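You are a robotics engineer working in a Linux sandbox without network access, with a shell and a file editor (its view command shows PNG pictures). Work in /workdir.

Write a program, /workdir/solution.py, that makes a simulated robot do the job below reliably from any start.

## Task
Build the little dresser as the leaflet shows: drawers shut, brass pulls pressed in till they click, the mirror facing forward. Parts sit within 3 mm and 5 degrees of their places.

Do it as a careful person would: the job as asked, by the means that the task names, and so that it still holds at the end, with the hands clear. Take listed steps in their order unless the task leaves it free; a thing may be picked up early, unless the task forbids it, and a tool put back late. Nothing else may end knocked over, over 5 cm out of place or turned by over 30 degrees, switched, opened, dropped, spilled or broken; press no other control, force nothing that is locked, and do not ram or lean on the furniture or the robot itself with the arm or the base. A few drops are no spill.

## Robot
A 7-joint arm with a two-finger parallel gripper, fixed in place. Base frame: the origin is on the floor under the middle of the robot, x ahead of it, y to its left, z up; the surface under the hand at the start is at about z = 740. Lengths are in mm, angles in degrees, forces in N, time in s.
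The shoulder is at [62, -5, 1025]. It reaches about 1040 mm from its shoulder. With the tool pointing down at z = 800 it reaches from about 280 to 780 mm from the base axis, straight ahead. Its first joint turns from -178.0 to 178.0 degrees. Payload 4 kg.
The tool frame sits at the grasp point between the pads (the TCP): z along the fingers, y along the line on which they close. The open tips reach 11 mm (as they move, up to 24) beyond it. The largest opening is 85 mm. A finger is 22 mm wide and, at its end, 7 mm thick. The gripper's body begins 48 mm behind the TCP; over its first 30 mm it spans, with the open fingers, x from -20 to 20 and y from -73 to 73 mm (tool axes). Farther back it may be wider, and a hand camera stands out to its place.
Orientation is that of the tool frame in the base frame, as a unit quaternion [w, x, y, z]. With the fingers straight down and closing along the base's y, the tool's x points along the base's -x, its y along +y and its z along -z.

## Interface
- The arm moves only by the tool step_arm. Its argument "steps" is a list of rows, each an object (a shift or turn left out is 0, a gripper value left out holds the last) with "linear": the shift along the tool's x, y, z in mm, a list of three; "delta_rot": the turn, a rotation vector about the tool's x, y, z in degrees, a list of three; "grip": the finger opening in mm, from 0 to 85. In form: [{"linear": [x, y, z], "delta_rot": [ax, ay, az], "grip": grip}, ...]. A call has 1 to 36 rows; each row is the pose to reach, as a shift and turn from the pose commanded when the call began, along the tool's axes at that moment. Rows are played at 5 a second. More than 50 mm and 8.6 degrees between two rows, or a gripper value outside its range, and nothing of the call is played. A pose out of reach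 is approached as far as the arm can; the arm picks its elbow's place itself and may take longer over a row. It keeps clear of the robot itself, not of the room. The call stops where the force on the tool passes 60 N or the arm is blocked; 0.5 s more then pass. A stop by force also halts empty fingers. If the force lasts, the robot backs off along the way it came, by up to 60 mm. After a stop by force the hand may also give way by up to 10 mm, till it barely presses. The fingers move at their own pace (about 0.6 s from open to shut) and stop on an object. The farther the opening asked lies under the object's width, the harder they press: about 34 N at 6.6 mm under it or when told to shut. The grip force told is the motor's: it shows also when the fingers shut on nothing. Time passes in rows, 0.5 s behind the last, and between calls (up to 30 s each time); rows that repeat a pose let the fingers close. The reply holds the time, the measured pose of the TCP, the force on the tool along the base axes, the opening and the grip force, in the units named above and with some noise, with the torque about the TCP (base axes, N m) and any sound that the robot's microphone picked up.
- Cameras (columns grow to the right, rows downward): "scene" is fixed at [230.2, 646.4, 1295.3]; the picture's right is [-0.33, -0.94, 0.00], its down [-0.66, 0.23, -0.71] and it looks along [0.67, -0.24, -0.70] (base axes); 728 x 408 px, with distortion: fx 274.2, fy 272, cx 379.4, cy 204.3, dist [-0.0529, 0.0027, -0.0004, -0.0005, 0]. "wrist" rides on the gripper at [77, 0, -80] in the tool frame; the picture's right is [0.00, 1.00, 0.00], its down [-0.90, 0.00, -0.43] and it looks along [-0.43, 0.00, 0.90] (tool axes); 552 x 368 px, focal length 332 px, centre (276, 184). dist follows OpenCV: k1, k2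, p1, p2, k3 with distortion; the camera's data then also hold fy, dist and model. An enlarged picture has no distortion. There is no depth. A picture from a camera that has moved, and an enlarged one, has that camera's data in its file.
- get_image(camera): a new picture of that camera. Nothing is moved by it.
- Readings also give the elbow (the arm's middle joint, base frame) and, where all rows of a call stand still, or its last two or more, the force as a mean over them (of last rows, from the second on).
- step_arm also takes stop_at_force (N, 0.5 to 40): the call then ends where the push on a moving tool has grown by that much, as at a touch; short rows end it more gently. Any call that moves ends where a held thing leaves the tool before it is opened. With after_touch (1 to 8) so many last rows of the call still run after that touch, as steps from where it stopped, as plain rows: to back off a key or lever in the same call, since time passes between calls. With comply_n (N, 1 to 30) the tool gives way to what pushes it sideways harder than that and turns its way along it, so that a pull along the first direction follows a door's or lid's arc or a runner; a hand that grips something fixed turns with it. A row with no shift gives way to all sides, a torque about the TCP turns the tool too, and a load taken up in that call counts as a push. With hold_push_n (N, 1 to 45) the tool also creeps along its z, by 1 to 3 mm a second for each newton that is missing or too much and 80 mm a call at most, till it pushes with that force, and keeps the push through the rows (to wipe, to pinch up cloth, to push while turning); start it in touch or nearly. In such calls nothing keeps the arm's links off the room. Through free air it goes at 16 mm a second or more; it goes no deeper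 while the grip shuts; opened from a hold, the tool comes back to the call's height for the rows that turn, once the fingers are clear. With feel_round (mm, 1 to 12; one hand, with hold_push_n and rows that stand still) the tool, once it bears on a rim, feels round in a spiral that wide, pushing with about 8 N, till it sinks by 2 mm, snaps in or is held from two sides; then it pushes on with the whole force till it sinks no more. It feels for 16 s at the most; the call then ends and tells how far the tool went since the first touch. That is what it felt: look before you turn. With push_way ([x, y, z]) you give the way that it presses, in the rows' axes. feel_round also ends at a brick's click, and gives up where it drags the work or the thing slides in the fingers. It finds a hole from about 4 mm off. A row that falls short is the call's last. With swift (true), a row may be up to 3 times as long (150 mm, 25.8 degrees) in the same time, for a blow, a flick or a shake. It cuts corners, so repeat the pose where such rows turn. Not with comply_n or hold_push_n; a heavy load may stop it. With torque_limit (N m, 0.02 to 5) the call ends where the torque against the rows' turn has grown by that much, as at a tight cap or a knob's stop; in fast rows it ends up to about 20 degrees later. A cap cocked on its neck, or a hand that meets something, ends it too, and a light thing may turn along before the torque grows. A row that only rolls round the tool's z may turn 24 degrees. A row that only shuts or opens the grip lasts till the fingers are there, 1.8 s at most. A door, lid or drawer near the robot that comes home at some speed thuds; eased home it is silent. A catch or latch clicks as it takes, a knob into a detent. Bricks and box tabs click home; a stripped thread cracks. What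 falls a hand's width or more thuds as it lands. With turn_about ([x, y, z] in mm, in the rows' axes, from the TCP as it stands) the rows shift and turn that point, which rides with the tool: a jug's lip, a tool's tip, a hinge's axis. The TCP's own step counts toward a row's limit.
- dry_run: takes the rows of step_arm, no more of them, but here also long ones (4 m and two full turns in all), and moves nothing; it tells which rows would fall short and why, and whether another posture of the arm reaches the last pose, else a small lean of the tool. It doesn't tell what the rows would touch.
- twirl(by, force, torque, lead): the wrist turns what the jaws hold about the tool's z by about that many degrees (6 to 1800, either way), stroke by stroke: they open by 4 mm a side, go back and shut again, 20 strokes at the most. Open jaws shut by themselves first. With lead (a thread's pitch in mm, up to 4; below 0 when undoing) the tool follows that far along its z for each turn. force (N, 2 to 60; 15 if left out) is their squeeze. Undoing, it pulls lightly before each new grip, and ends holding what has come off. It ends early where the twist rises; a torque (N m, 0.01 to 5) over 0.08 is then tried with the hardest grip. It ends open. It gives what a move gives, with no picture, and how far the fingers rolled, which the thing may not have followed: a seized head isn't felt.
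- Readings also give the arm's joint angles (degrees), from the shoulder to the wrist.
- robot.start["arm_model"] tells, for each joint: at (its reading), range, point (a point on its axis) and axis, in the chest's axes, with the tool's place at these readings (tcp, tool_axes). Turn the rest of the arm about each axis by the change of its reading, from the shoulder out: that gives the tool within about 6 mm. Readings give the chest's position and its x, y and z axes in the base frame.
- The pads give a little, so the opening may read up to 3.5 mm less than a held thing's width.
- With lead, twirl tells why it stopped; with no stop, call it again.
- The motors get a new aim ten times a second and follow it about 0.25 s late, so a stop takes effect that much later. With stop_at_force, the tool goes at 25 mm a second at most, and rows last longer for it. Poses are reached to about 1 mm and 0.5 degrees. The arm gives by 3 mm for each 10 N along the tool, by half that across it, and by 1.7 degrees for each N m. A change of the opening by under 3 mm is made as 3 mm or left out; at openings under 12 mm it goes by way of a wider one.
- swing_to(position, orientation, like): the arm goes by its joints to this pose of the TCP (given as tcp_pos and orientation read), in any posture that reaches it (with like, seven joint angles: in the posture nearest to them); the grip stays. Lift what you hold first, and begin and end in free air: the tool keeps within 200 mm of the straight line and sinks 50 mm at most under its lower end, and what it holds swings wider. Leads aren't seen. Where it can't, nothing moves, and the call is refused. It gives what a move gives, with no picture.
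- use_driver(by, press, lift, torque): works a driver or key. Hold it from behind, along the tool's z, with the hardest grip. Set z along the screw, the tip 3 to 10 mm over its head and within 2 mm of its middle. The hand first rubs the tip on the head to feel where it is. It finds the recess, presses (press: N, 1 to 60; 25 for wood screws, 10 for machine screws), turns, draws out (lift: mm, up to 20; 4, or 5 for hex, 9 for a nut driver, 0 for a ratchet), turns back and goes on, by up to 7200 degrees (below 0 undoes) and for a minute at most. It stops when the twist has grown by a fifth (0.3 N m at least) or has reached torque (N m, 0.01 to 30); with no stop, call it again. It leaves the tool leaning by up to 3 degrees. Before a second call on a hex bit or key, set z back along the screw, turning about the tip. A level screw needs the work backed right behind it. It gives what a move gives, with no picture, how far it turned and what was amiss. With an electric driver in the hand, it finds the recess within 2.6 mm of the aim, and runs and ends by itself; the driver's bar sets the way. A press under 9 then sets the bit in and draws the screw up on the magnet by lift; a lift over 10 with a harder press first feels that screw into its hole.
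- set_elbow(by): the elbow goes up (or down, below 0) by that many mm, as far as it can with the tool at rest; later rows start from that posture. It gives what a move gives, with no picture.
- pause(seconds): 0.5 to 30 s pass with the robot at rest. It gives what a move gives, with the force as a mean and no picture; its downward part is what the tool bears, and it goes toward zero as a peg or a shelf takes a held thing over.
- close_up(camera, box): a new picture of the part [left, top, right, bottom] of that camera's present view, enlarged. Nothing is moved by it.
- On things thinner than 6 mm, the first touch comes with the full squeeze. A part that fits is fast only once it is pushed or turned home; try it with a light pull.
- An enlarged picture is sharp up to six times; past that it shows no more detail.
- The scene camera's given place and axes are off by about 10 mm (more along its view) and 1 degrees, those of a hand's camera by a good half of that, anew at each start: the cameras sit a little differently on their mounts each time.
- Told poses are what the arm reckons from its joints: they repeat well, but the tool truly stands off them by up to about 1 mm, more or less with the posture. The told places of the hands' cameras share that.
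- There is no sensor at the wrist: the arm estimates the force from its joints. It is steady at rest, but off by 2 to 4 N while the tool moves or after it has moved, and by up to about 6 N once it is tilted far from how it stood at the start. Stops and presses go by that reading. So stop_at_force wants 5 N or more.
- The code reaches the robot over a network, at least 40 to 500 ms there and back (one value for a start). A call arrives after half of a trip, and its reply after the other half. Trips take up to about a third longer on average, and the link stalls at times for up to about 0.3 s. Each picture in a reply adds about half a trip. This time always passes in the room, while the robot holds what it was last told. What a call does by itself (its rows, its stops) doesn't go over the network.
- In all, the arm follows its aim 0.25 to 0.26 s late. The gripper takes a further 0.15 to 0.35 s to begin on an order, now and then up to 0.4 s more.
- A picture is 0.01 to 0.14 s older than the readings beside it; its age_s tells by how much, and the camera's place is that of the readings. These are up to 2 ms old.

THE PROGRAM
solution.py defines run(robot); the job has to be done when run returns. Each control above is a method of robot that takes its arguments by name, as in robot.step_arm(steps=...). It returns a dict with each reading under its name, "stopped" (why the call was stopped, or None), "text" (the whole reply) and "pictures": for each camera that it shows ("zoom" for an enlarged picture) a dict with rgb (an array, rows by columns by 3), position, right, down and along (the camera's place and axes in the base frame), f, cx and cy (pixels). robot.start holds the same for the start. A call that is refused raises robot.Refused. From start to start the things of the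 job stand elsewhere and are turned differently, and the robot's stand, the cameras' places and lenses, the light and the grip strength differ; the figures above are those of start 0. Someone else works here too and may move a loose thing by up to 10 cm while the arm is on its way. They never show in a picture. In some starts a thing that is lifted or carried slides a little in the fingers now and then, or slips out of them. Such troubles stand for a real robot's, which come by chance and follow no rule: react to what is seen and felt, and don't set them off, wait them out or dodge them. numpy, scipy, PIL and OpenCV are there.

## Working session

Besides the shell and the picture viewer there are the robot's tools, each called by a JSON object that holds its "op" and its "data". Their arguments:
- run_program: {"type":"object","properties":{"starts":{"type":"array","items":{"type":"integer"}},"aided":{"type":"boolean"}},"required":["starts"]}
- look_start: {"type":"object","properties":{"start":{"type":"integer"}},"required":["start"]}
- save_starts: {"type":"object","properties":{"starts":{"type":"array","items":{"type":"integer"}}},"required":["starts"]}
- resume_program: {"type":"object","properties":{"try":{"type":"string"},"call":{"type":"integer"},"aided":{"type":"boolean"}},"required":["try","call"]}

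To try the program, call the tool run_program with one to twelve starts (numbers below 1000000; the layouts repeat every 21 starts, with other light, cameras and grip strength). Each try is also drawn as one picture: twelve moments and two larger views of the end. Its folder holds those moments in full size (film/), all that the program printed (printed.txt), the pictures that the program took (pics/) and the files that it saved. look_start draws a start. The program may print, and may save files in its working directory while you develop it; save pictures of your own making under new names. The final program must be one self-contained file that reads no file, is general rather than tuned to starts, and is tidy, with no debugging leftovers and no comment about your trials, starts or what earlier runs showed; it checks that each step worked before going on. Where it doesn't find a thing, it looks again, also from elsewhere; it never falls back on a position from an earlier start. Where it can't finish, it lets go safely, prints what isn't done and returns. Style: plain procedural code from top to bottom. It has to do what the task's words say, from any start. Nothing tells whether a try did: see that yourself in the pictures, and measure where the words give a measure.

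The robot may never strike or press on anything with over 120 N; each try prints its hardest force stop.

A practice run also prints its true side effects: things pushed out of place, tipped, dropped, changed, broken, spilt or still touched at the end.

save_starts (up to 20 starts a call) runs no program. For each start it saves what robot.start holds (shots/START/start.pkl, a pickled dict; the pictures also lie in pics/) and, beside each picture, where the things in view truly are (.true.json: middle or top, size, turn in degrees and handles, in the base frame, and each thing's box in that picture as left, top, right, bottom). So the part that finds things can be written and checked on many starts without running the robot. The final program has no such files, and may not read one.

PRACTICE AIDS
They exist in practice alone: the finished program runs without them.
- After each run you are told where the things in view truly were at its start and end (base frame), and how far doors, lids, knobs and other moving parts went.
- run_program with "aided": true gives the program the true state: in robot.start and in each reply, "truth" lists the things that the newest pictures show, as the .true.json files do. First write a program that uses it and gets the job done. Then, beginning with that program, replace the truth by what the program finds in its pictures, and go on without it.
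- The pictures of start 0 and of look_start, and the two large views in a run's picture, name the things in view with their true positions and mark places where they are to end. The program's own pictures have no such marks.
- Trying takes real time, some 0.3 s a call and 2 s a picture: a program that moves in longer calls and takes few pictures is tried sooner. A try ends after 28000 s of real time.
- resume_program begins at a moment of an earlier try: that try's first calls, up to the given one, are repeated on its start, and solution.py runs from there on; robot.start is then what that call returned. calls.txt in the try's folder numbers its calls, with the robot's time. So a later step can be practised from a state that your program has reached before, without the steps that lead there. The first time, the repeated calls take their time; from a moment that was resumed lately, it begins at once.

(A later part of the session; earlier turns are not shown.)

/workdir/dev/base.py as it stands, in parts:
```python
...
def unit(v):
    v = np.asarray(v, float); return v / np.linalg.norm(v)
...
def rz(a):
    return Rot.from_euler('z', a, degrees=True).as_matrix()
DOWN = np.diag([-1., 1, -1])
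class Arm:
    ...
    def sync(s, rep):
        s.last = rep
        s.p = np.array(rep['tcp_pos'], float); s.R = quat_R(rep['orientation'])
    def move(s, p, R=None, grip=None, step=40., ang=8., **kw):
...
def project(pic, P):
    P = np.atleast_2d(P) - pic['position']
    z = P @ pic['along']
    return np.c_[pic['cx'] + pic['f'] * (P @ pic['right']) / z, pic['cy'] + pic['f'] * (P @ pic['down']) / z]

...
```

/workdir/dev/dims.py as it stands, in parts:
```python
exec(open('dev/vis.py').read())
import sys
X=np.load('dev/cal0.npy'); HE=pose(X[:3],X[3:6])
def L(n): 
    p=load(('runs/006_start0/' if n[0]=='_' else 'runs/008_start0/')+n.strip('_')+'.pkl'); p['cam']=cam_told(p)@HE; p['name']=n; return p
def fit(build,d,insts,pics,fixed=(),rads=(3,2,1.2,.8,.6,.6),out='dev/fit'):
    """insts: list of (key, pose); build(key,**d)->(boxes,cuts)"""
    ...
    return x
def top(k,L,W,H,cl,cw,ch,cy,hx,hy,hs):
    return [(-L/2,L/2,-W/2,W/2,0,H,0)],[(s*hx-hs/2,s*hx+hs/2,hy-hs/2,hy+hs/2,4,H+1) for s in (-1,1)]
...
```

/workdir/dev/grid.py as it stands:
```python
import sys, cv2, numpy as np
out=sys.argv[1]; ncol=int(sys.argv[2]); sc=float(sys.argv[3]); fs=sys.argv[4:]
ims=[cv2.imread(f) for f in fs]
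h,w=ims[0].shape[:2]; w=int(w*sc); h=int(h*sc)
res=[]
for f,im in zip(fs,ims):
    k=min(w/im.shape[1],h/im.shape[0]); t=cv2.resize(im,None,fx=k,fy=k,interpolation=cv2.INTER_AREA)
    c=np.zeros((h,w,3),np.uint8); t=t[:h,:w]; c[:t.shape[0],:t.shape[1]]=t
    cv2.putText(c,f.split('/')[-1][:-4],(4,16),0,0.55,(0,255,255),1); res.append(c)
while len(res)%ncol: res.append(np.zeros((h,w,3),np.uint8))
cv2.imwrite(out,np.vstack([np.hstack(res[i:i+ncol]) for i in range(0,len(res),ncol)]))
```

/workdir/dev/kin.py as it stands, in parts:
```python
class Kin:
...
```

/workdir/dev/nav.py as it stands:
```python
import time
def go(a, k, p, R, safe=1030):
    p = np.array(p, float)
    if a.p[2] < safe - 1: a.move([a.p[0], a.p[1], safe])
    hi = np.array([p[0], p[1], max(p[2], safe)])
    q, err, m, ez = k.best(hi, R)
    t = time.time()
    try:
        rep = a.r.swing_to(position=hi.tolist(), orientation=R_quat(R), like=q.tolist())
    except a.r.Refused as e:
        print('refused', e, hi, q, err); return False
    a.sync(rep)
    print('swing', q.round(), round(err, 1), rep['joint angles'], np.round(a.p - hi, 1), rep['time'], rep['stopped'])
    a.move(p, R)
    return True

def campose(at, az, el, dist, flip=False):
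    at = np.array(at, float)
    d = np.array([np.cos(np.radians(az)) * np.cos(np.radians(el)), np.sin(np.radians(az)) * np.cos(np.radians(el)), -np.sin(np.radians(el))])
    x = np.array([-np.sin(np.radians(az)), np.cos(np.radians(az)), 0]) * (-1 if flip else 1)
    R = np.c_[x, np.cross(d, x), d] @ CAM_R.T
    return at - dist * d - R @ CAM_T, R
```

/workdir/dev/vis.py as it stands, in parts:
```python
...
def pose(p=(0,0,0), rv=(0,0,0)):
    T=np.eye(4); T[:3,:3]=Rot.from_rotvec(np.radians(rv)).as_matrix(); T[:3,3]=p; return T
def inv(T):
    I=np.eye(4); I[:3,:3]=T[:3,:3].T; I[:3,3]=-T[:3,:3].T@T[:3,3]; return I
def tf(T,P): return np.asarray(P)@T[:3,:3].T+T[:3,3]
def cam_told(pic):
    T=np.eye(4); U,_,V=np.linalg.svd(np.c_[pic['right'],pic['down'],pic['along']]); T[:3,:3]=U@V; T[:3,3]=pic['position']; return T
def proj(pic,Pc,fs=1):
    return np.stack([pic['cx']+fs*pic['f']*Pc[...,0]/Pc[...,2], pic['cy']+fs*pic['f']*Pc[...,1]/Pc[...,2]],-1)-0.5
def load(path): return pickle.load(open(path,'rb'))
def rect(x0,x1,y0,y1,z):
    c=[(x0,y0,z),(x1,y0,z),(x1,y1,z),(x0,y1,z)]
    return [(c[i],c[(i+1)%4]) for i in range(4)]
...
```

View /workdir/dev/g2.png

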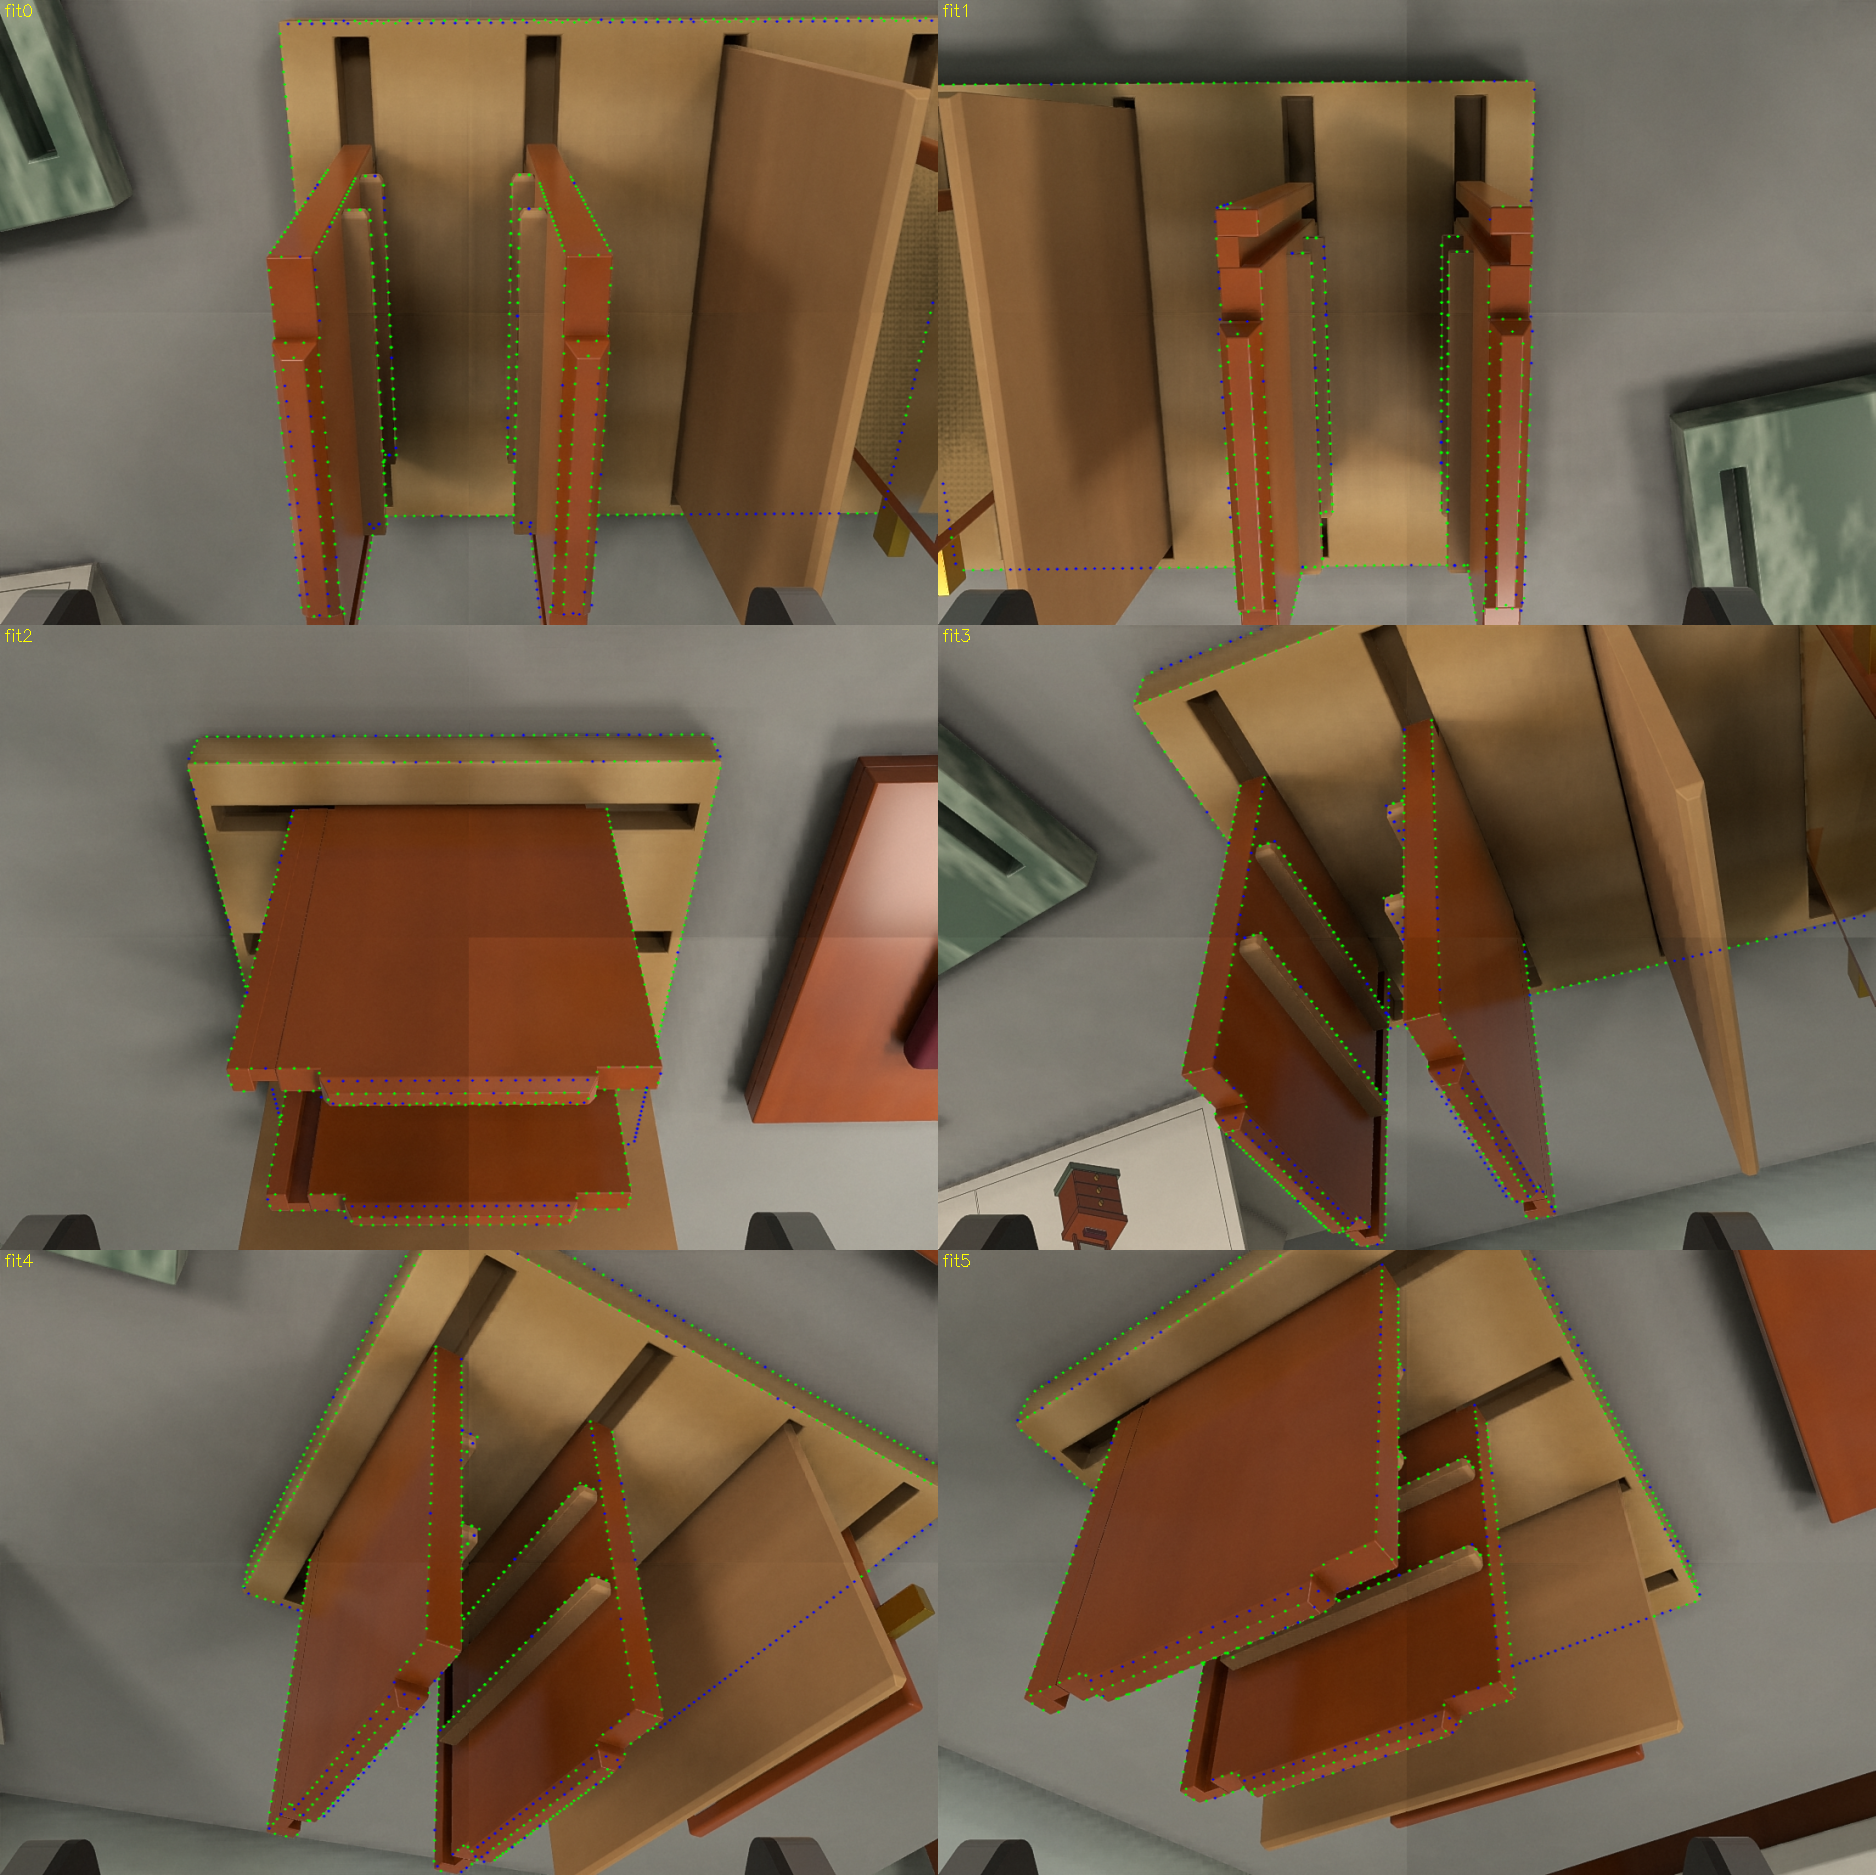

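```bash
cd /workdir && python3 - <<'E'
s=open('dev/dims.py').read()
s=s[:s.index('def top(')]
s+='''
def top(k,L,W,H,hx,hy,hs):
    return [(-L/2,L/2,-W/2,W/2,0,H,0)],[(s*hx-hs/2,s*hx+hs/2,hy-hs/2,hy+hs/2,4,H) for s in (-1,1)]
def side(k,T,D,H,t0,t1,TH,c,g0,g1,gd,r0,r1,ra,rb,rt,rw,sl,sw,sw2,sw3,sp,bl,bt,bh,bc,ml,mt,mh,pl,pw,p0,p1):
    if k=='rack': return [(-120,120,-98,98,0,20,1)],[(x*sp-w/2,x*sp+w/2,-sl/2,sl/2,6,20) for x,w in ((1.5,sw),(.5,sw),(-.5,sw2),(-1.5,sw3))]
    if k=='back': return [(-bl/2,bl/2,-bt/2,bt/2,0,bh-bc,1),(-bl/2+bc,bl/2-bc,-bt/2+bc,bt/2-bc,1,bh,1)],[]
    if k=='mirror': return [(-ml/2,ml/2,-mt/2,mt/2,0,mh,0),(-pl/2,pl/2,-pw/2,pw/2,p0,p1,3)],[]
    return [(-T/2,T/2,-D/2,D/2,0,H,0),(-T/2,T/2,t0,t1,H-1,H+TH-c,0),(-T/2+c,T/2-c,t0+c,t1-c,H-1,H+TH,0),(-T/2,T/2,-48,48,-14,1,0),
       (k*(T/2-1),k*(T/2+rw),r0,r1,ra-rt,ra,1),(k*(T/2-1),k*(T/2+rw),r0,r1,rb-rt,rb,1)],[(k*(T/2-gd),k*(T/2),g0,g1,0,H)]
def post(k,a,H,fw,f0,f1,g,hs):
    if k=='holder': return [(-45,45,-20,20,0,16,1)],[(s*25-hs/2,s*25+hs/2,-hs/2,hs/2,4,16) for s in (-1,1)]
    return [(-a/2,a/2,-a/2,a/2,0,f0+1,0),(-a/2,a/2,-fw/2,fw/2,f0,f1,0),(-a/2,a/2,-fw/2,-g/2,f0+1,H,0),(-a/2,a/2,g/2,fw/2,f0+1,H,0)],[]
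def holder(k,pw,y0,y1):
    return [(-60,60,-18,18,0,12,1)],[(s*40-pw/2,s*40+pw/2,y0,y1,7,12) for s in (-1,0,1)]
if 'top' in sys.argv:
    fit(top,dict(L=212,W=138,H=20,hx=68,hy=38,hs=13),[(0,pose([370,519,740],[0,0,82.9]))],[L(n) for n in ('top0','top1','top2','_top_b')])
if 'side' in sys.argv:
    RK=pose([595.6,490.8,740],[0,0,-98.05])
    fit(side,dict(T=10,D=119.5,H=128,t0=-41.6,t1=34,TH=7,c=2.5,g0=46,g1=53,gd=5,r0=-57.5,r1=46,ra=42,rb=84,rt=5,rw=7,sl=184,sw=11,sw2=7,sw3=9,sp=64,bl=179,bt=6,bh=127,bc=2,ml=122,mt=8,mh=100,pl=158,pw=5,p0=55,p1=65),
      [(1,RK@pose([32,0,20.5])),(-1,RK@pose([96,0,20.5])),('rack',RK),('back',RK@pose([-32,0,6.5],[0,0,90])@pose([0,0,0],[-4,0,0])),('mirror',RK@pose([-96,0,6.5],[0,0,90]))],[L(n) for n in ('side0','side1','side2','side4','side5','mirror4','_rack_c')],rads=(4,3,2,1.2,.8,.6))
if 'post' in sys.argv:
    RK=pose([592,-231,740],[0,0,-113.2])
    fit(post,dict(a=12,H=98,fw=15,f0=80,f1=84,g=7,hs=13),[(0,RK@pose([25,0,4.5])),(0,RK@pose([-25,0,4.5])),('holder',RK)],[L(n) for n in ('posts0','posts1','posts2','_posts')],rads=(2,1.5,1.2,.8,.6))
    fit(holder,dict(pw=17,y0=-11.5,y1=4),[(0,pose([616,4,740],[0,0,-90.3]))],[L(n) for n in ('pulls0','pulls1','_pulls')],out='dev/fitk')
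'''
open('dev/dims.py','w').write(s)
E
python3 dev/dims.py top post; python3 dev/grid.py dev/g1.png 3 1.1 dev/fit[0-3].png dev/fitk[02].png;  python3 dev/dims.py side; python3 dev/grid.py dev/g2.png 2 0.85 dev/fit[0145].png
```

```text
med 0.053 {'L': 211.35, 'W': 137.88, 'H': 19.88, 'hx': 69.91, 'hy': 37.16, 'hs': 12.86}
0 [370.01 519.11 740.27] [-0.12 -0.3  82.89]
[[-0.03 -0.06  0.32 -0.06 -0.06 -0.01]
 [ 0.   -0.05  0.37 -0.14  0.44  0.04]
 [-0.05  0.1  -0.69  0.14 -0.1  -0.02]
 [ 0.07  0.02 -0.19  0.07 -0.19 -0.  ]]
med 0.056 {'a': 11.85, 'H': 97.51, 'fw': 14.73, 'f0': 82.12, 'f1': 82.04, 'g': 6.94, 'hs': 13.83}
0 [ 583.09 -254.25  744.12] [   0.14   -0.12 -113.28]
0 [ 602.56 -207.92  744.18] [   0.07    0.14 -112.58]
holder [ 593.01 -231.18  738.85] [   0.76    0.3  -112.8 ]
[[-0.63  0.4  -0.12 -0.21  0.45 -0.11]
 [ 0.13 -0.01 -0.07  0.29 -0.18 -0.  ]
 [-0.09  0.05 -0.18  0.16 -0.05 -0.04]
 [ 0.54 -0.5   0.48 -0.24 -0.13  0.15]]
med 0.04 {'pw': 16.7, 'y0': -12.08, 'y1': 3.28}
0 [616.22   4.15 739.49] [ -0.16  -0.01 -90.79]
[[-0.39  0.48 -0.1  -0.11 -0.08 -0.  ]
 [ 0.38 -0.07  0.08  0.22  0.06  0.05]
 [ 0.   -0.33  0.02 -0.1   0.02 -0.05]]
med 0.078 {'T': 9.94, 'D': 119.31, 'H': 130.04, 't0': -41.69, 't1': 33.95, 'TH': 7.0, 'c': 2.43, 'g0': 46.28, 'g1': 53.33, 'gd': 4.95, 'r0': -57.66, 'r1': 43.24, 'ra': 39.07, 'rb': 81.48, 'rt': 0.0, 'rw': 6.99, 'sl': 186.41, 'sw': 11.71, 'sw2': 8.03, 'sw3': 10.07, 'sp': 64.1, 'bl': 178.16, 'bt': 5.92, 'bh': 127.98, 'bc': 3.84, 'ml': 121.49, 'mt': 6.39, 'mh': 98.71, 'pl': 158.07, 'pw': 5.76, 'p0': 54.61, 'p1': 66.87}
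1 [592.9  458.76 758.84] [  0.19   0.   -98.06]
-1 [584.04 395.27 758.84] [  0.21  -0.16 -98.07]
rack [595.57 490.64 739.51] [  0.3    0.03 -98.1 ]
back [599.78 522.43 747.33] [-3.44 -0.08 -8.08]
mirror [609.04 585.59 747.67] [-0.01 -0.14 -8.11]
[[-0.44  0.03  0.09  0.14  0.01  0.09]
 [-0.03  0.13 -0.35  0.07  0.37  0.09]
 [-0.02  0.07  0.42  0.28  0.02 -0.04]
 [-0.3   0.22 -0.22 -0.22  0.04 -0.03]
 [-0.07 -0.09 -0.61 -0.02 -0.04 -0.01]
 [ 1.31 -0.53  0.07 -0.32 -0.14 -0.03]
 [ 0.58  0.01  0.58  0.07 -0.22 -0.04]]
```

View /workdir/dev/g2.png

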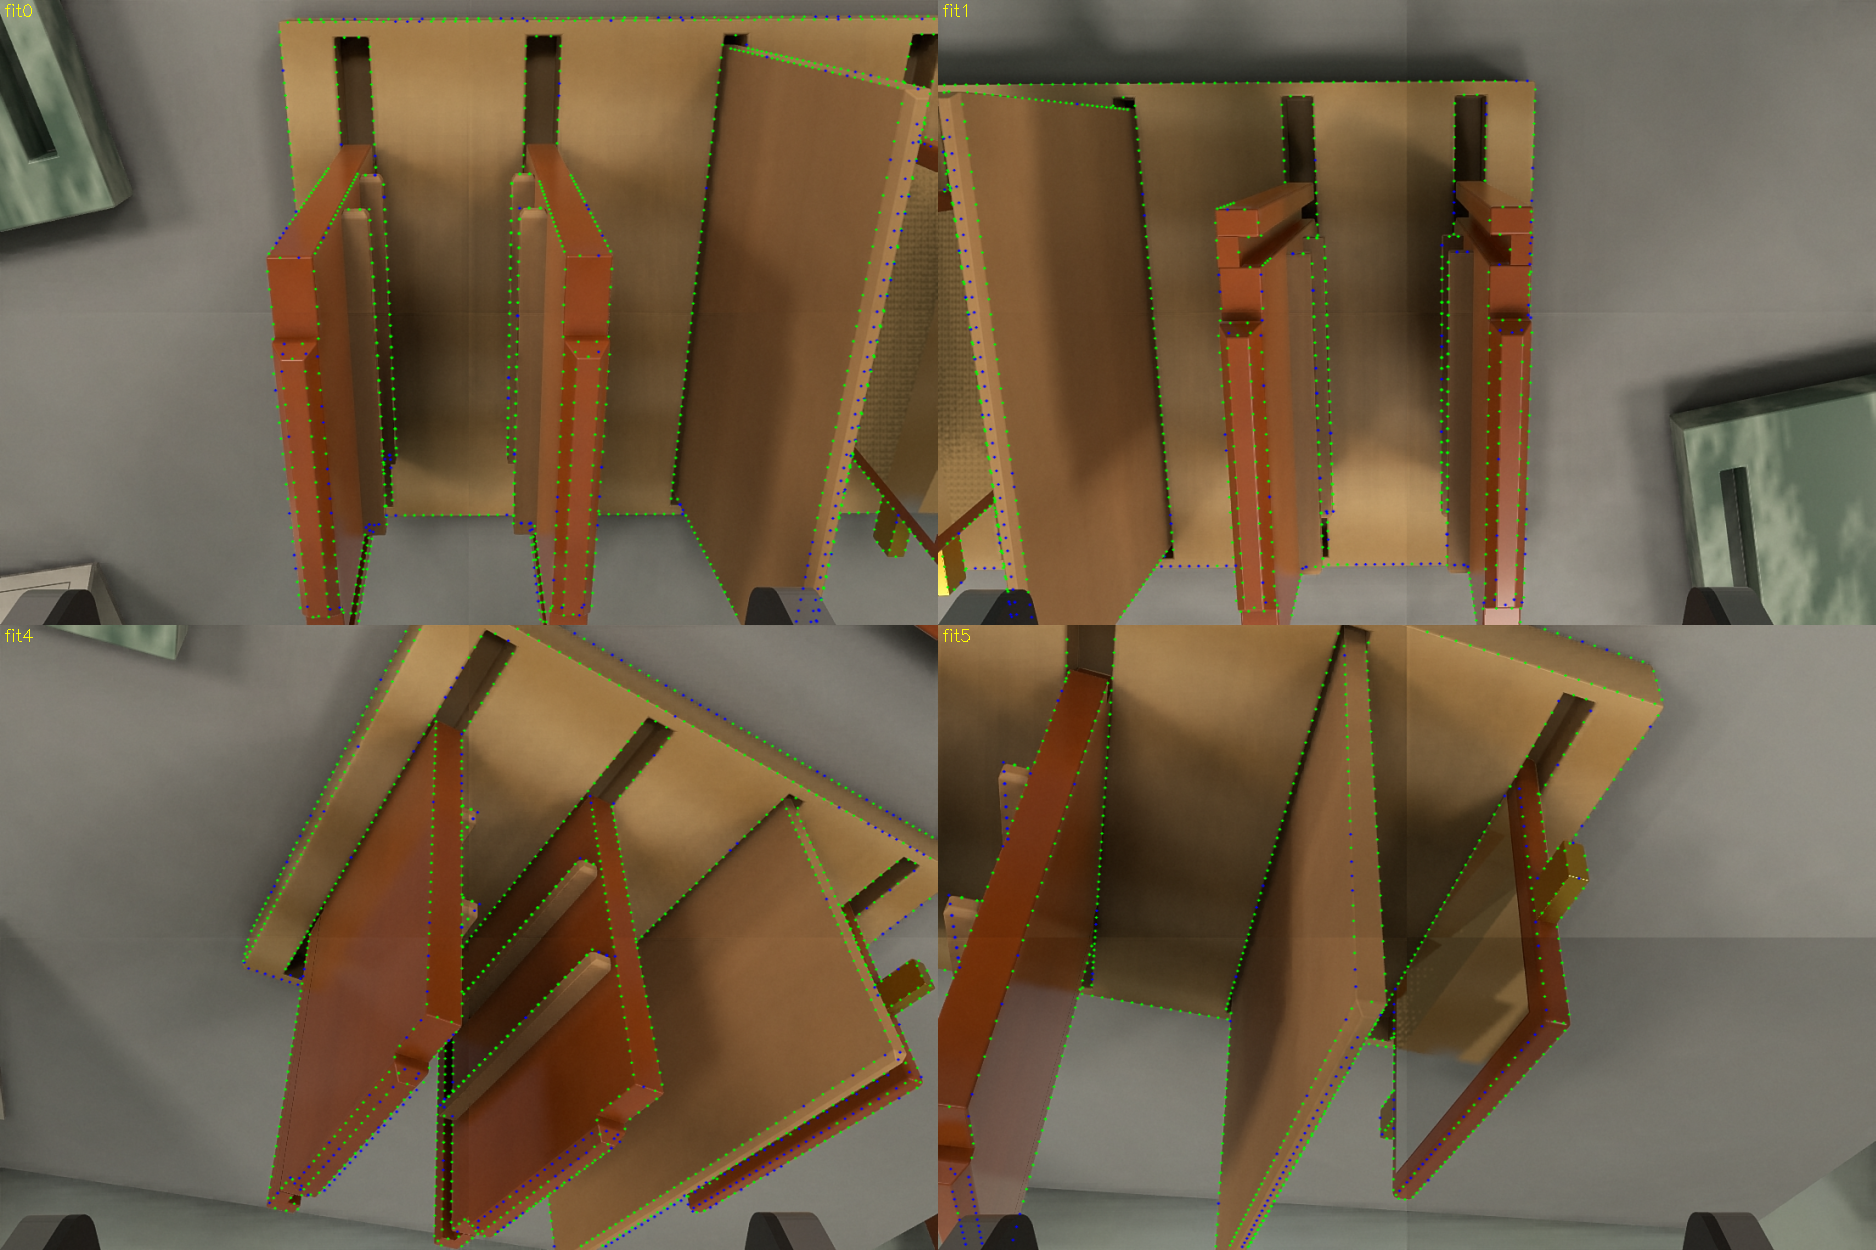

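```bash
cd /workdir && cat > dev/rect.py <<'E'
exec(open('dev/vis.py').read())
X=np.load('dev/cal0.npy'); HE=pose(X[:3],X[3:6])
def L(n): 
    p=load(('runs/006_start0/' if n[0]=='_' else 'runs/008_start0/')+n.strip('_')+'.pkl'); p['cam']=cam_told(p)@HE; p['name']=n; return p
def rectify(pic,T,ax,val,ur,vr,sc=6,grid=10):
    u,v=[i for i in range(3) if i!=ax]
    U,V=np.meshgrid(np.arange(ur[0],ur[1],1/sc),np.arange(vr[1],vr[0],-1/sc))
    P=np.zeros(U.shape+(3,)); P[...,ax]=val; P[...,u]=U; P[...,v]=V
    uv=proj(pic,tf(inv(pic['cam'])@T,P)).astype(np.float32)
    im=cv2.remap(pic['rgb'],uv[...,0],uv[...,1],cv2.INTER_CUBIC)[:,:,::-1]
    im=(255*(im/255.)**0.7).astype(np.uint8).copy(); o=im.copy()
    for a in np.arange(np.ceil(ur[0]/grid)*grid,ur[1],grid):
        x=int(round((a-ur[0])*sc)); cv2.line(o,(x,0),(x,o.shape[0]),(255,255,0),1); cv2.putText(im,'%g'%a,(x+2,12),0,.4,(255,255,255)); cv2.putText(o,'%g'%a,(x+2,12),0,.4,(255,255,255))
    for a in np.arange(np.ceil(vr[0]/grid)*grid,vr[1],grid):
        y=int(round((vr[1]-a)*sc)); cv2.line(o,(0,y),(o.shape[1],y),(255,255,0),1); cv2.putText(im,'%g'%a,(2,y-2),0,.4,(255,255,255)); cv2.putText(o,'%g'%a,(2,y-2),0,.4,(255,255,255))
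    return cv2.addWeighted(im,.6,o,.4,0)
def sheet(rows,out):
    R=[]
    for r in rows:
        h=max(i.shape[0] for i in r); R.append(np.hstack([np.pad(i,((0,h-i.shape[0]),(0,6),(0,0))) for i in r]))
    w=max(i.shape[1] for i in R); cv2.imwrite(out,np.vstack([np.pad(i,((0,6),(0,w-i.shape[1]),(0,0))) for i in R]))
E
cat > dev/r1.py <<'E'
exec(open('dev/rect.py').read())
SL=pose([592.9,458.76,760.5],[0,0,-98.06]); M=pose([609.04,585.59,746.5],[0,0,-8.1]); K=pose([616.22,4.15,754.5],[0,0,-90.79]); D=pose([449.24,-36.52,740.67],[0,0,-94.07])
sheet([[rectify(L('side5'),SL,0,12,(-65,65),(20,100),5),rectify(L('_rack_c'),SL,0,12,(-65,65),(20,100),5),rectify(L('side0'),SL,1,-57,(-10,20),(20,100),5)],
 [rectify(L('mirror4'),M,1,-4,(-85,85),(0,105),5),rectify(L('drawer2'),D,1,0,(-20,20),(-2,42),12,5)],
 [rectify(L('_pulls'),K,2,0,(-14,14),(-16,16),14,2),rectify(L('pulls0'),K,2,0,(-16,16),(-16,16),14,2),rectify(L('drawer0'),D,0,-84,(-2,116),(-2,42),6,5)]],'dev/g1.png')
E
python3 dev/r1.py
```

```text
(no output)
```

View /workdir/dev/g1.png

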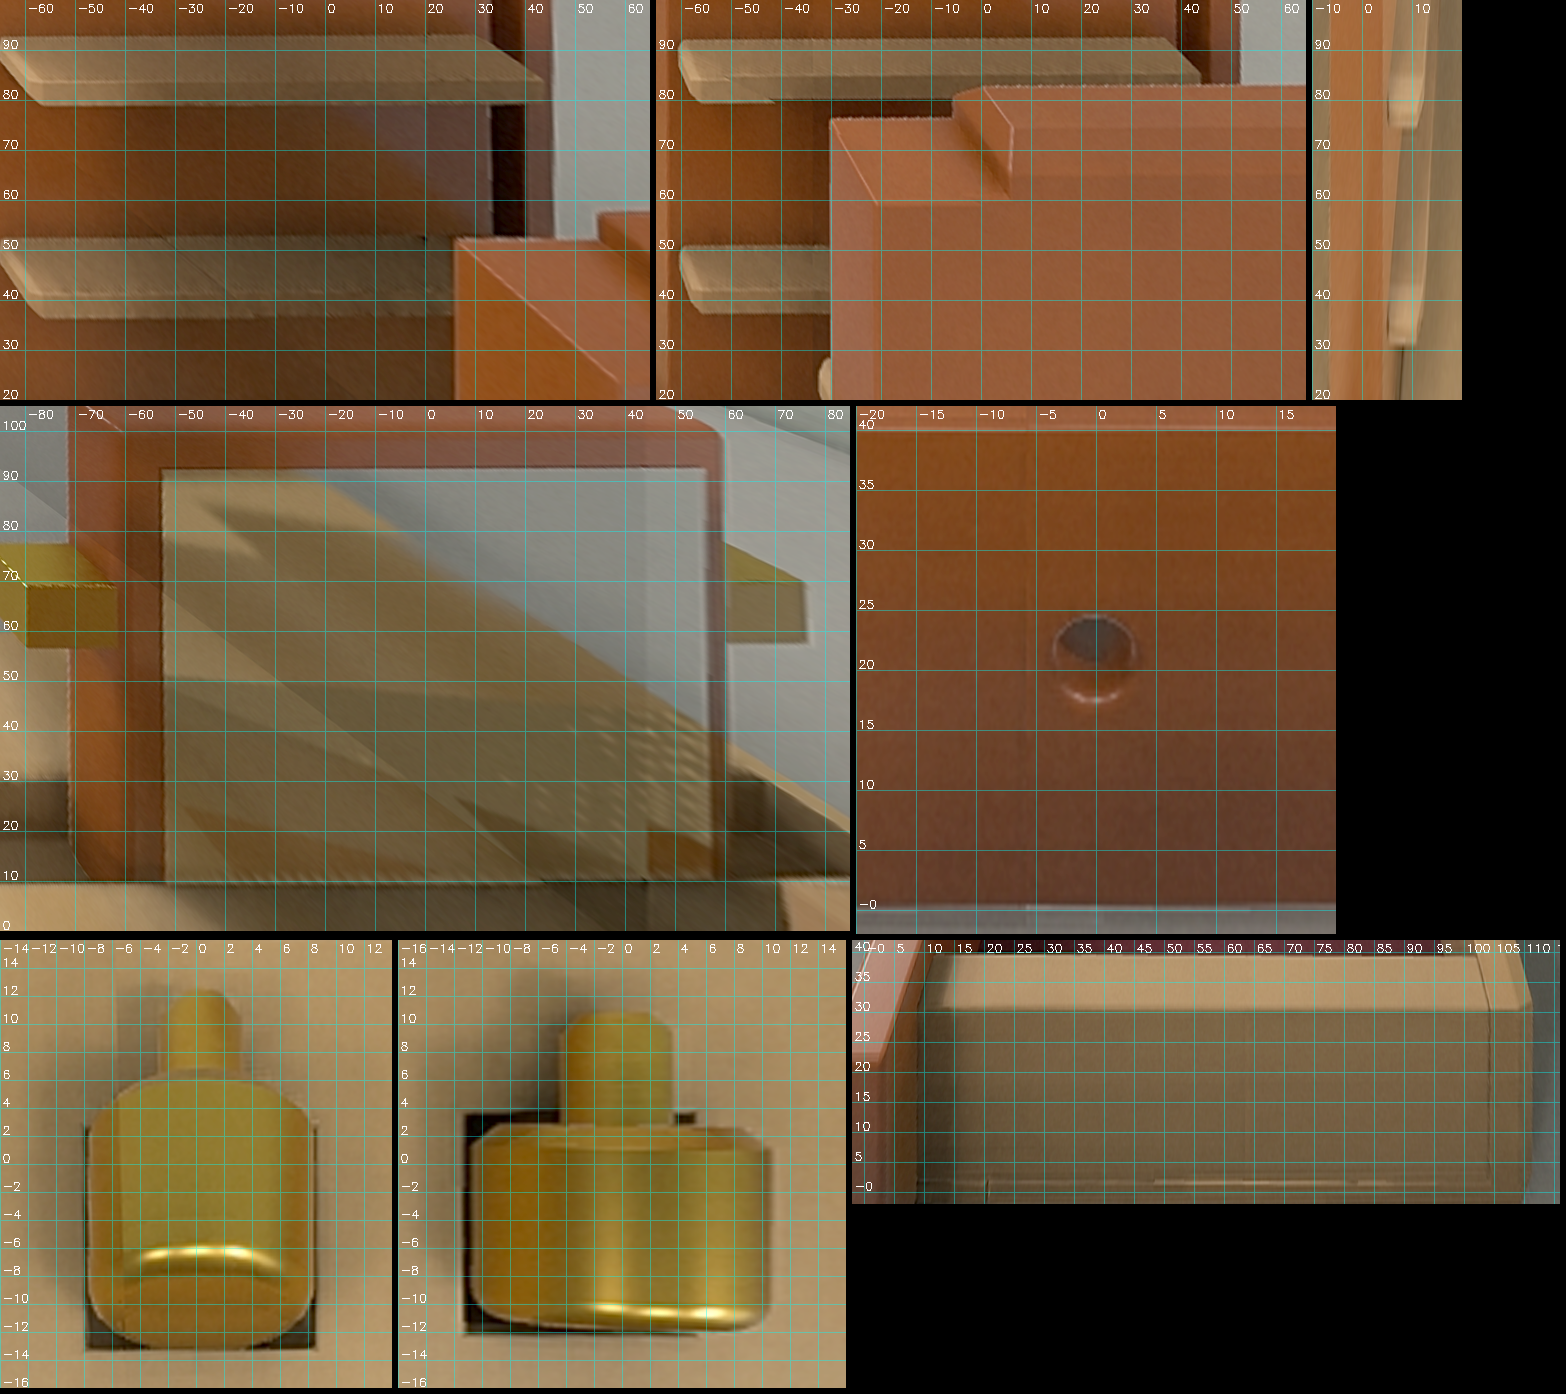

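```bash
cd /workdir && cat > dev/e6.py <<'E'
def run(robot):
    a = Arm(robot); k = Kin(robot.start)
    cam = robot.start['pictures']['scene']
    # hand side-on to the scene camera
    for name, grip, sgn in (('hand_x', 16, 0), ('hand_y', 30, 1)):
        c = cam['position'] + unit([.75, -.5, -.35]) * 480
        v = unit(c - cam['position'])
        z = unit(np.array([0, 0, -1.]) - v * v[2] * -1)
        y = v if sgn == 0 else np.cross(z, v)
        R = np.c_[np.cross(y, z), y, z]
        p = c + z * 100
        go(a, k, p, R); a.move(p, R, grip=grip); a.sync(robot.pause(seconds=1))
        u = project(cam, c)[0]
        zz = robot.close_up(camera='scene', box=[float(u[0] - 107), float(u[1] - 75), float(u[0] + 107), float(u[1] + 75)])['pictures']['zoom']
        pickle.dump(dict(zz, tcp=a.p, R=a.R), open(name + '.pkl', 'wb'))
        print(a.last['gripper_width'])
    p = np.array([450, 200, 900.]); R = rz(150) @ DOWN
    go(a, k, p, R)
    def show(tag):
        print(tag, a.last['time'], np.round(a.p - p, 2), np.round(np.degrees(Rot.from_matrix(a.R @ R.T).as_rotvec()), 2), a.last['wrist_force'], a.last['joint angles'])
    show('arrive')
    for i in range(4):
        a.sync(robot.pause(seconds=.5)); show('pause')
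    for d in ([.5, 0, 0], [.5, 0, 0], [-.5, 0, 0], [-.5, 0, 0], [0, .5, 0], [0, -.5, 0], [0, 0, .5], [0, 0, -.5], [0, 0, -20], [0, 0, 20], [30, 0, 0], [-30, 0, 0]):
        rows = [{'linear': (R.T @ d).tolist()}]
        a.sync(robot.step_arm(steps=rows)); show(str(d))
        a.sync(robot.pause(seconds=1)); show('   pause')
    for g in (85, 40, 20, 10, 0):
        a.sync(robot.step_arm(steps=[{'grip': g}])); show('grip %s %s %s' % (g, a.last['gripper_width'], a.last['grip_force']))
        pickle.dump(robot.close_up(camera='wrist', box=[0, 0, 552, 368])['pictures']['zoom'], open('fing%d.pkl' % g, 'wb'))
E
cat dev/base.py dev/kin.py dev/nav.py dev/e6.py > solution.py
```

```text
(no output)
```

{"op": "run_program", "data": {"starts": [0]}}

```text
start 0: the program ran to its end; ended at 57 s after 50 calls; force stops 0; side effects: none; picture: runs/009_start0/film.png
truly, at the start (base frame, mm): dresser plinth middle [467.0, 203.0, 751.0], turned 93.0 degrees; left dresser side middle [592.0, 455.0, 821.0], turned -99.0 degrees; right dresser side middle [584.0, 398.0, 821.0], turned -99.0 degrees; back panel middle [601.0, 526.0, 810.0], turned -9.0 degrees; little drawer middle [344.0, -77.0, 760.0], turned -102.0 degrees; little drawer middle [505.0, -41.0, 760.0], turned -95.0 degrees; little drawer middle [435.0, -302.0, 760.0], turned -168.0 degrees; dresser top middle [370.0, 519.0, 758.0], turned 82.0 degrees; mirror post middle [602.0, -209.0, 793.0], turned -114.0 degrees; mirror post middle [582.0, -254.0, 793.0], turned -114.0 degrees; framed mirror middle [610.0, 585.0, 796.0], turned -9.0 degrees; brass pull middle [617.0, 44.0, 755.0], turned -91.0 degrees; brass pull middle [616.0, 4.0, 755.0], turned -91.0 degrees; brass pull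 middle [615.0, -36.0, 755.0], turned -91.0 degrees; post holder middle [592.0, -231.0, 748.0], turned -114.0 degrees; knob holder middle [616.0, 4.0, 746.0], turned -91.0 degrees
truly, at the end (base frame, mm): dresser plinth middle [467.0, 203.0, 751.0], turned 93.0 degrees; left dresser side middle [592.0, 455.0, 821.0], turned -99.0 degrees; right dresser side middle [584.0, 398.0, 821.0], turned -99.0 degrees; back panel middle [601.0, 526.0, 810.0], turned -9.0 degrees; little drawer middle [344.0, -77.0, 760.0], turned -102.0 degrees; little drawer middle [505.0, -41.0, 760.0], turned -95.0 degrees; little drawer middle [435.0, -302.0, 760.0], turned -168.0 degrees; dresser top middle [370.0, 519.0, 758.0], turned 82.0 degrees; mirror post middle [582.0, -254.0, 793.0], turned -114.0 degrees; framed mirror middle [610.0, 585.0, 796.0], turned -9.0 degrees; brass pull middle [617.0, 44.0, 755.0], turned -91.0 degrees; knob holder middle [616.0, 4.0, 746.0], turned -91.0 degrees; panel rack middle [596.0, 490.0, 750.0], turned -99.0 degrees; dresser leaflet middle [792.0, 32.0, 873.0], turned -89.0 degrees
.38] [0.1, 0.5, 1.0] [31.8, 26.7, 6.9, 100.8, -3.9, 52.8, -53.7]
[0, 0.5, 0] 31.7 [-0.4  0.4 -0.3] [-0.11  0.03 -0.38] [0.3, -0.5, -0.2] [31.9, 26.6, 6.8, 101.0, -3.8, 52.7, -53.8]
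   pause 33.3 [-0.4  0.3 -0.3] [-0.08  0.14 -0.38] [0.4, -0.3, -0.1] [31.9, 26.7, 6.8, 101.0, -3.8, 52.7, -53.8]
[0, -0.5, 0] 34.1 [-0.4  0.3 -0.3] [-0.08  0.14 -0.38] [0.3, -0.4, -0.2] [31.9, 26.7, 6.8, 101.0, -3.8, 52.7, -53.8]
   pause 35.7 [-0.4  0.3 -0.3] [-0.08  0.14 -0.38] [0.1, -0.5, -0.1] [31.9, 26.7, 6.8, 101.0, -3.8, 52.7, -53.8]
[0, 0, 0.5] 36.5 [-0.4  0.3 -0.3] [-0.08  0.14 -0.38] [0.2, -0.4, -0.2] [31.9, 26.7, 6.8, 101.0, -3.8, 52.7, -53.8]
   pause 38.0 [-0.4  0.3 -0.3] [-0.08  0.14 -0.38] [0.5, -0.4, -0.3] [31.9, 26.7, 6.8, 101.0, -3.8, 52.7, -53.8]
[0, 0, -0.5] 38.8 [-0.4  0.3 -0.3] [-0.08  0.14 -0.38] [0.1, -0.4, -0.2] [31.9, 26.7, 6.8, 101.0, -3.8, 52.7, -53.8]
   pause 40.4 [-0.4  0.3 -0.3] [-0.08  0.14 -0.38] [0.4, -0.5, -0.3] [31.9, 26.7, 6.8, 101.0, -3.8, 52.7, -53.8]
[0, 0, -20] 41.1 [ -0.1  -0.5 -19.9] [-0.08  0.14 -0.38] [-0.4, -0.2, 0.8] [31.6, 28.4, 6.7, 102.5, -4.2, 49.5, -53.4]
   pause 42.7 [ -0.2  -0.2 -19.9] [-0.11  0.03 -0.38] [-0.4, -0.3, 0.7] [31.6, 28.4, 6.7, 102.5, -4.2, 49.5, -53.4]
[0, 0, 20] 43.5 [-0.4  0.1  0.3] [ 0.    0.   -0.38] [-1.2, -1.5, -1.0] [31.8, 26.5, 6.9, 101.0, -3.9, 52.7, -53.7]
   pause 45.1 [-0.1  0.1  0. ] [-0.08  0.14 -0.38] [-0.4, -1.1, -0.6] [31.8, 26.7, 6.8, 100.9, -3.8, 52.7, -53.7]
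[30, 0, 0] 45.8 [30.  -0.1 -0.8] [-0.08  0.14 -0.38] [-0.8, 0.1, -0.5] [29.9, 29.8, 6.9, 95.6, -4.2, 55.1, -51.8]
   pause 47.4 [30.  -0.1 -0.6] [-0.11  0.03 -0.38] [-0.9, 0.8, -0.5] [30.0, 29.7, 7.0, 95.7, -4.2, 55.0, -51.9]
[-30, 0, 0] 48.2 [ 0.2  0.  -0.3] [ 0.    0.   -0.38] [0.4, -1.0, 0.3] [31.8, 26.6, 6.9, 101.0, -3.8, 52.6, -53.7]
   pause 49.8 [ 0.4  0.  -0.4] [-0.08  0.14 -0.38] [0.8, -1.0, 0.4] [31.8, 26.7, 6.8, 100.9, -3.9, 52.7, -53.7]
grip 85 85.1 0.0 51.3 [ 0.4 -0.1 -0.3] [-0.08  0.14 -0.38] [0.8, -0.9, 0.3] [31.8, 26.7, 6.8, 100.9, -3.9, 52.8, -53.7]
grip 40 40.3 0.1 52.8 [ 0.4 -0.1 -0.3] [-0.08  0.14 -0.38] [0.9, -0.8, 0.5] [31.8, 26.7, 6.8, 100.9, -3.9, 52.8, -53.7]
grip 20 20.3 0.0 54.1 [ 0.4 -0.1 -0.3] [-0.08  0.14 -0.38] [0.9, -0.9, 0.3] [31.8, 26.7, 6.8, 100.9, -3.9, 52.8, -53.7]
grip 10 10.4 0.0 55.4 [ 0.4 -0.1 -0.3] [-0.08  0.14 -0.38] [0.8, -0.9, 0.5] [31.8, 26.7, 6.8, 100.9, -3.9, 52.8, -53.7]
grip 0 0.0 26.7 56.7 [ 0.4 -0.1 -0.3] [-0.08  0.14 -0.38] [0.7, -1.0, 0.4] [31.8, 26.7, 6.8, 100.9, -3.9, 52.8, -53.7]
```

```bash
cd /workdir && head -22 runs/009_start0/printed.txt; cat > dev/r2.py <<'E'
exec(open('dev/rect.py').read())
ims=[]
for n,ax in (('hand_x',1),('hand_y',0)):
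    p=load(f'runs/009_start0/{n}.pkl'); p['cam']=cam_told(p); T=np.eye(4); T[:3,:3]=p['R']; T[:3,3]=p['tcp']
    ims.append(rectify(p,T,ax,0,(-90,120),(-240,40),3.5,20))
f=[cv2.resize(load(f'runs/009_start0/fing{g}.pkl')['rgb'][:,:,::-1],None,fx=.66,fy=.66) for g in (85,40,20,10,0)]
sheet([ims,f[:4]],'dev/g1.png')
E
python3 dev/r2.py
```

```text
refused it found no way there; nothing moved [ 572.38612927  418.27591382 1030.        ] [ 29.78951989  64.90096363 -20.00922844   4.27640361  -1.40459563
 116.          16.13248449] 29.853076592379363
16.3
refused it found no way there; nothing moved [ 572.38612927  418.27591382 1030.        ] [ 34.21460904  67.77091149 -85.34549448   3.          66.37877611
 116.         174.        ] 575.2310487923116
30.4
swing [ 33.  19.   8.  87.  -3.  75. -54.] 0.0 [32.4, 18.7, 7.6, 86.8, -2.5, 74.7, -54.4] [0.  0.  0.4] 15.7 None
arrive 17.3 [-0.3  0.3 -0.4] [-0.08  0.14  0.09] [-0.2, -0.9, -0.5] [31.8, 26.7, 6.7, 101.0, -3.8, 52.7, -53.3]
pause 18.4 [-0.3  0.3 -0.3] [-0.08  0.14 -0.38] [-0.6, -0.5, 0.2] [31.9, 26.7, 6.8, 101.0, -3.8, 52.7, -53.8]
pause 19.4 [-0.3  0.3 -0.3] [-0.08  0.14 -0.38] [-0.7, -0.7, 0.3] [31.9, 26.7, 6.8, 101.0, -3.8, 52.7, -53.8]
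pause 20.5 [-0.3  0.3 -0.3] [-0.08  0.14 -0.38] [-0.5, -0.6, 0.3] [31.9, 26.7, 6.8, 101.0, -3.9, 52.7, -53.8]
pause 21.6 [-0.3  0.3 -0.3] [-0.08  0.14 -0.38] [-0.6, -0.5, 0.3] [31.9, 26.7, 6.8, 101.0, -3.9, 52.7, -53.8]
[0.5, 0, 0] 22.3 [ 0.6  0.  -0.3] [-0.08  0.14 -0.38] [0.2, 0.3, 1.0] [31.7, 26.7, 6.9, 100.8, -3.9, 52.8, -53.7]
   pause 23.9 [ 0.6  0.1 -0.3] [-0.08  0.14 -0.38] [0.1, 0.5, 1.1] [31.8, 26.7, 6.9, 100.8, -3.9, 52.8, -53.7]
[0.5, 0, 0] 24.7 [ 0.6  0.1 -0.3] [-0.08  0.14 -0.38] [0.1, 0.4, 1.0] [31.8, 26.7, 6.9, 100.8, -3.9, 52.8, -53.7]
   pause 26.3 [ 0.6  0.1 -0.3] [-0.08  0.14 -0.38] [0.1, 0.3, 1.0] [31.8, 26.7, 6.9, 100.8, -3.9, 52.8, -53.7]
[-0.5, 0, 0] 27.0 [ 0.6  0.  -0.3] [-0.08  0.14 -0.38] [0.1, 0.4, 0.8] [31.8, 26.7, 6.9, 100.8, -3.9, 52.8, -53.7]
   pause 28.6 [ 0.6  0.1 -0.3] [-0.08  0.14 -0.38] [0.1, 0.4, 0.7] [31.8, 26.7, 6.9, 100.8, -3.9, 52.8, -53.7]
[-0.5, 0, 0] 29.4 [ 0.6  0.1 -0.3] [-0.08  0.14 -0.38] [0.1, 0.5, 1.0] [31.8, 26.7, 6.9, 100.8, -3.9, 52.8, -53.7]
   pause 31.0 [ 0.6  0.  -0.3] [-0.08  0.14 -0.38] [0.1, 0.5, 1.0] [31.8, 26.7, 6.9, 100.8, -3.9, 52.8, -53.7]
[0, 0.5, 0] 31.7 [-0.4  0.4 -0.3] [-0.11  0.03 -0.38] [0.3, -0.5, -0.2] [31.9, 26.6, 6.8, 101.0, -3.8, 52.7, -53.8]
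   pause 33.3 [-0.4  0.3 -0.3] [-0.08  0.14 -0.38] [0.4, -0.3, -0.1] [31.9, 26.7, 6.8, 101.0, -3.8, 52.7, -53.8]
```

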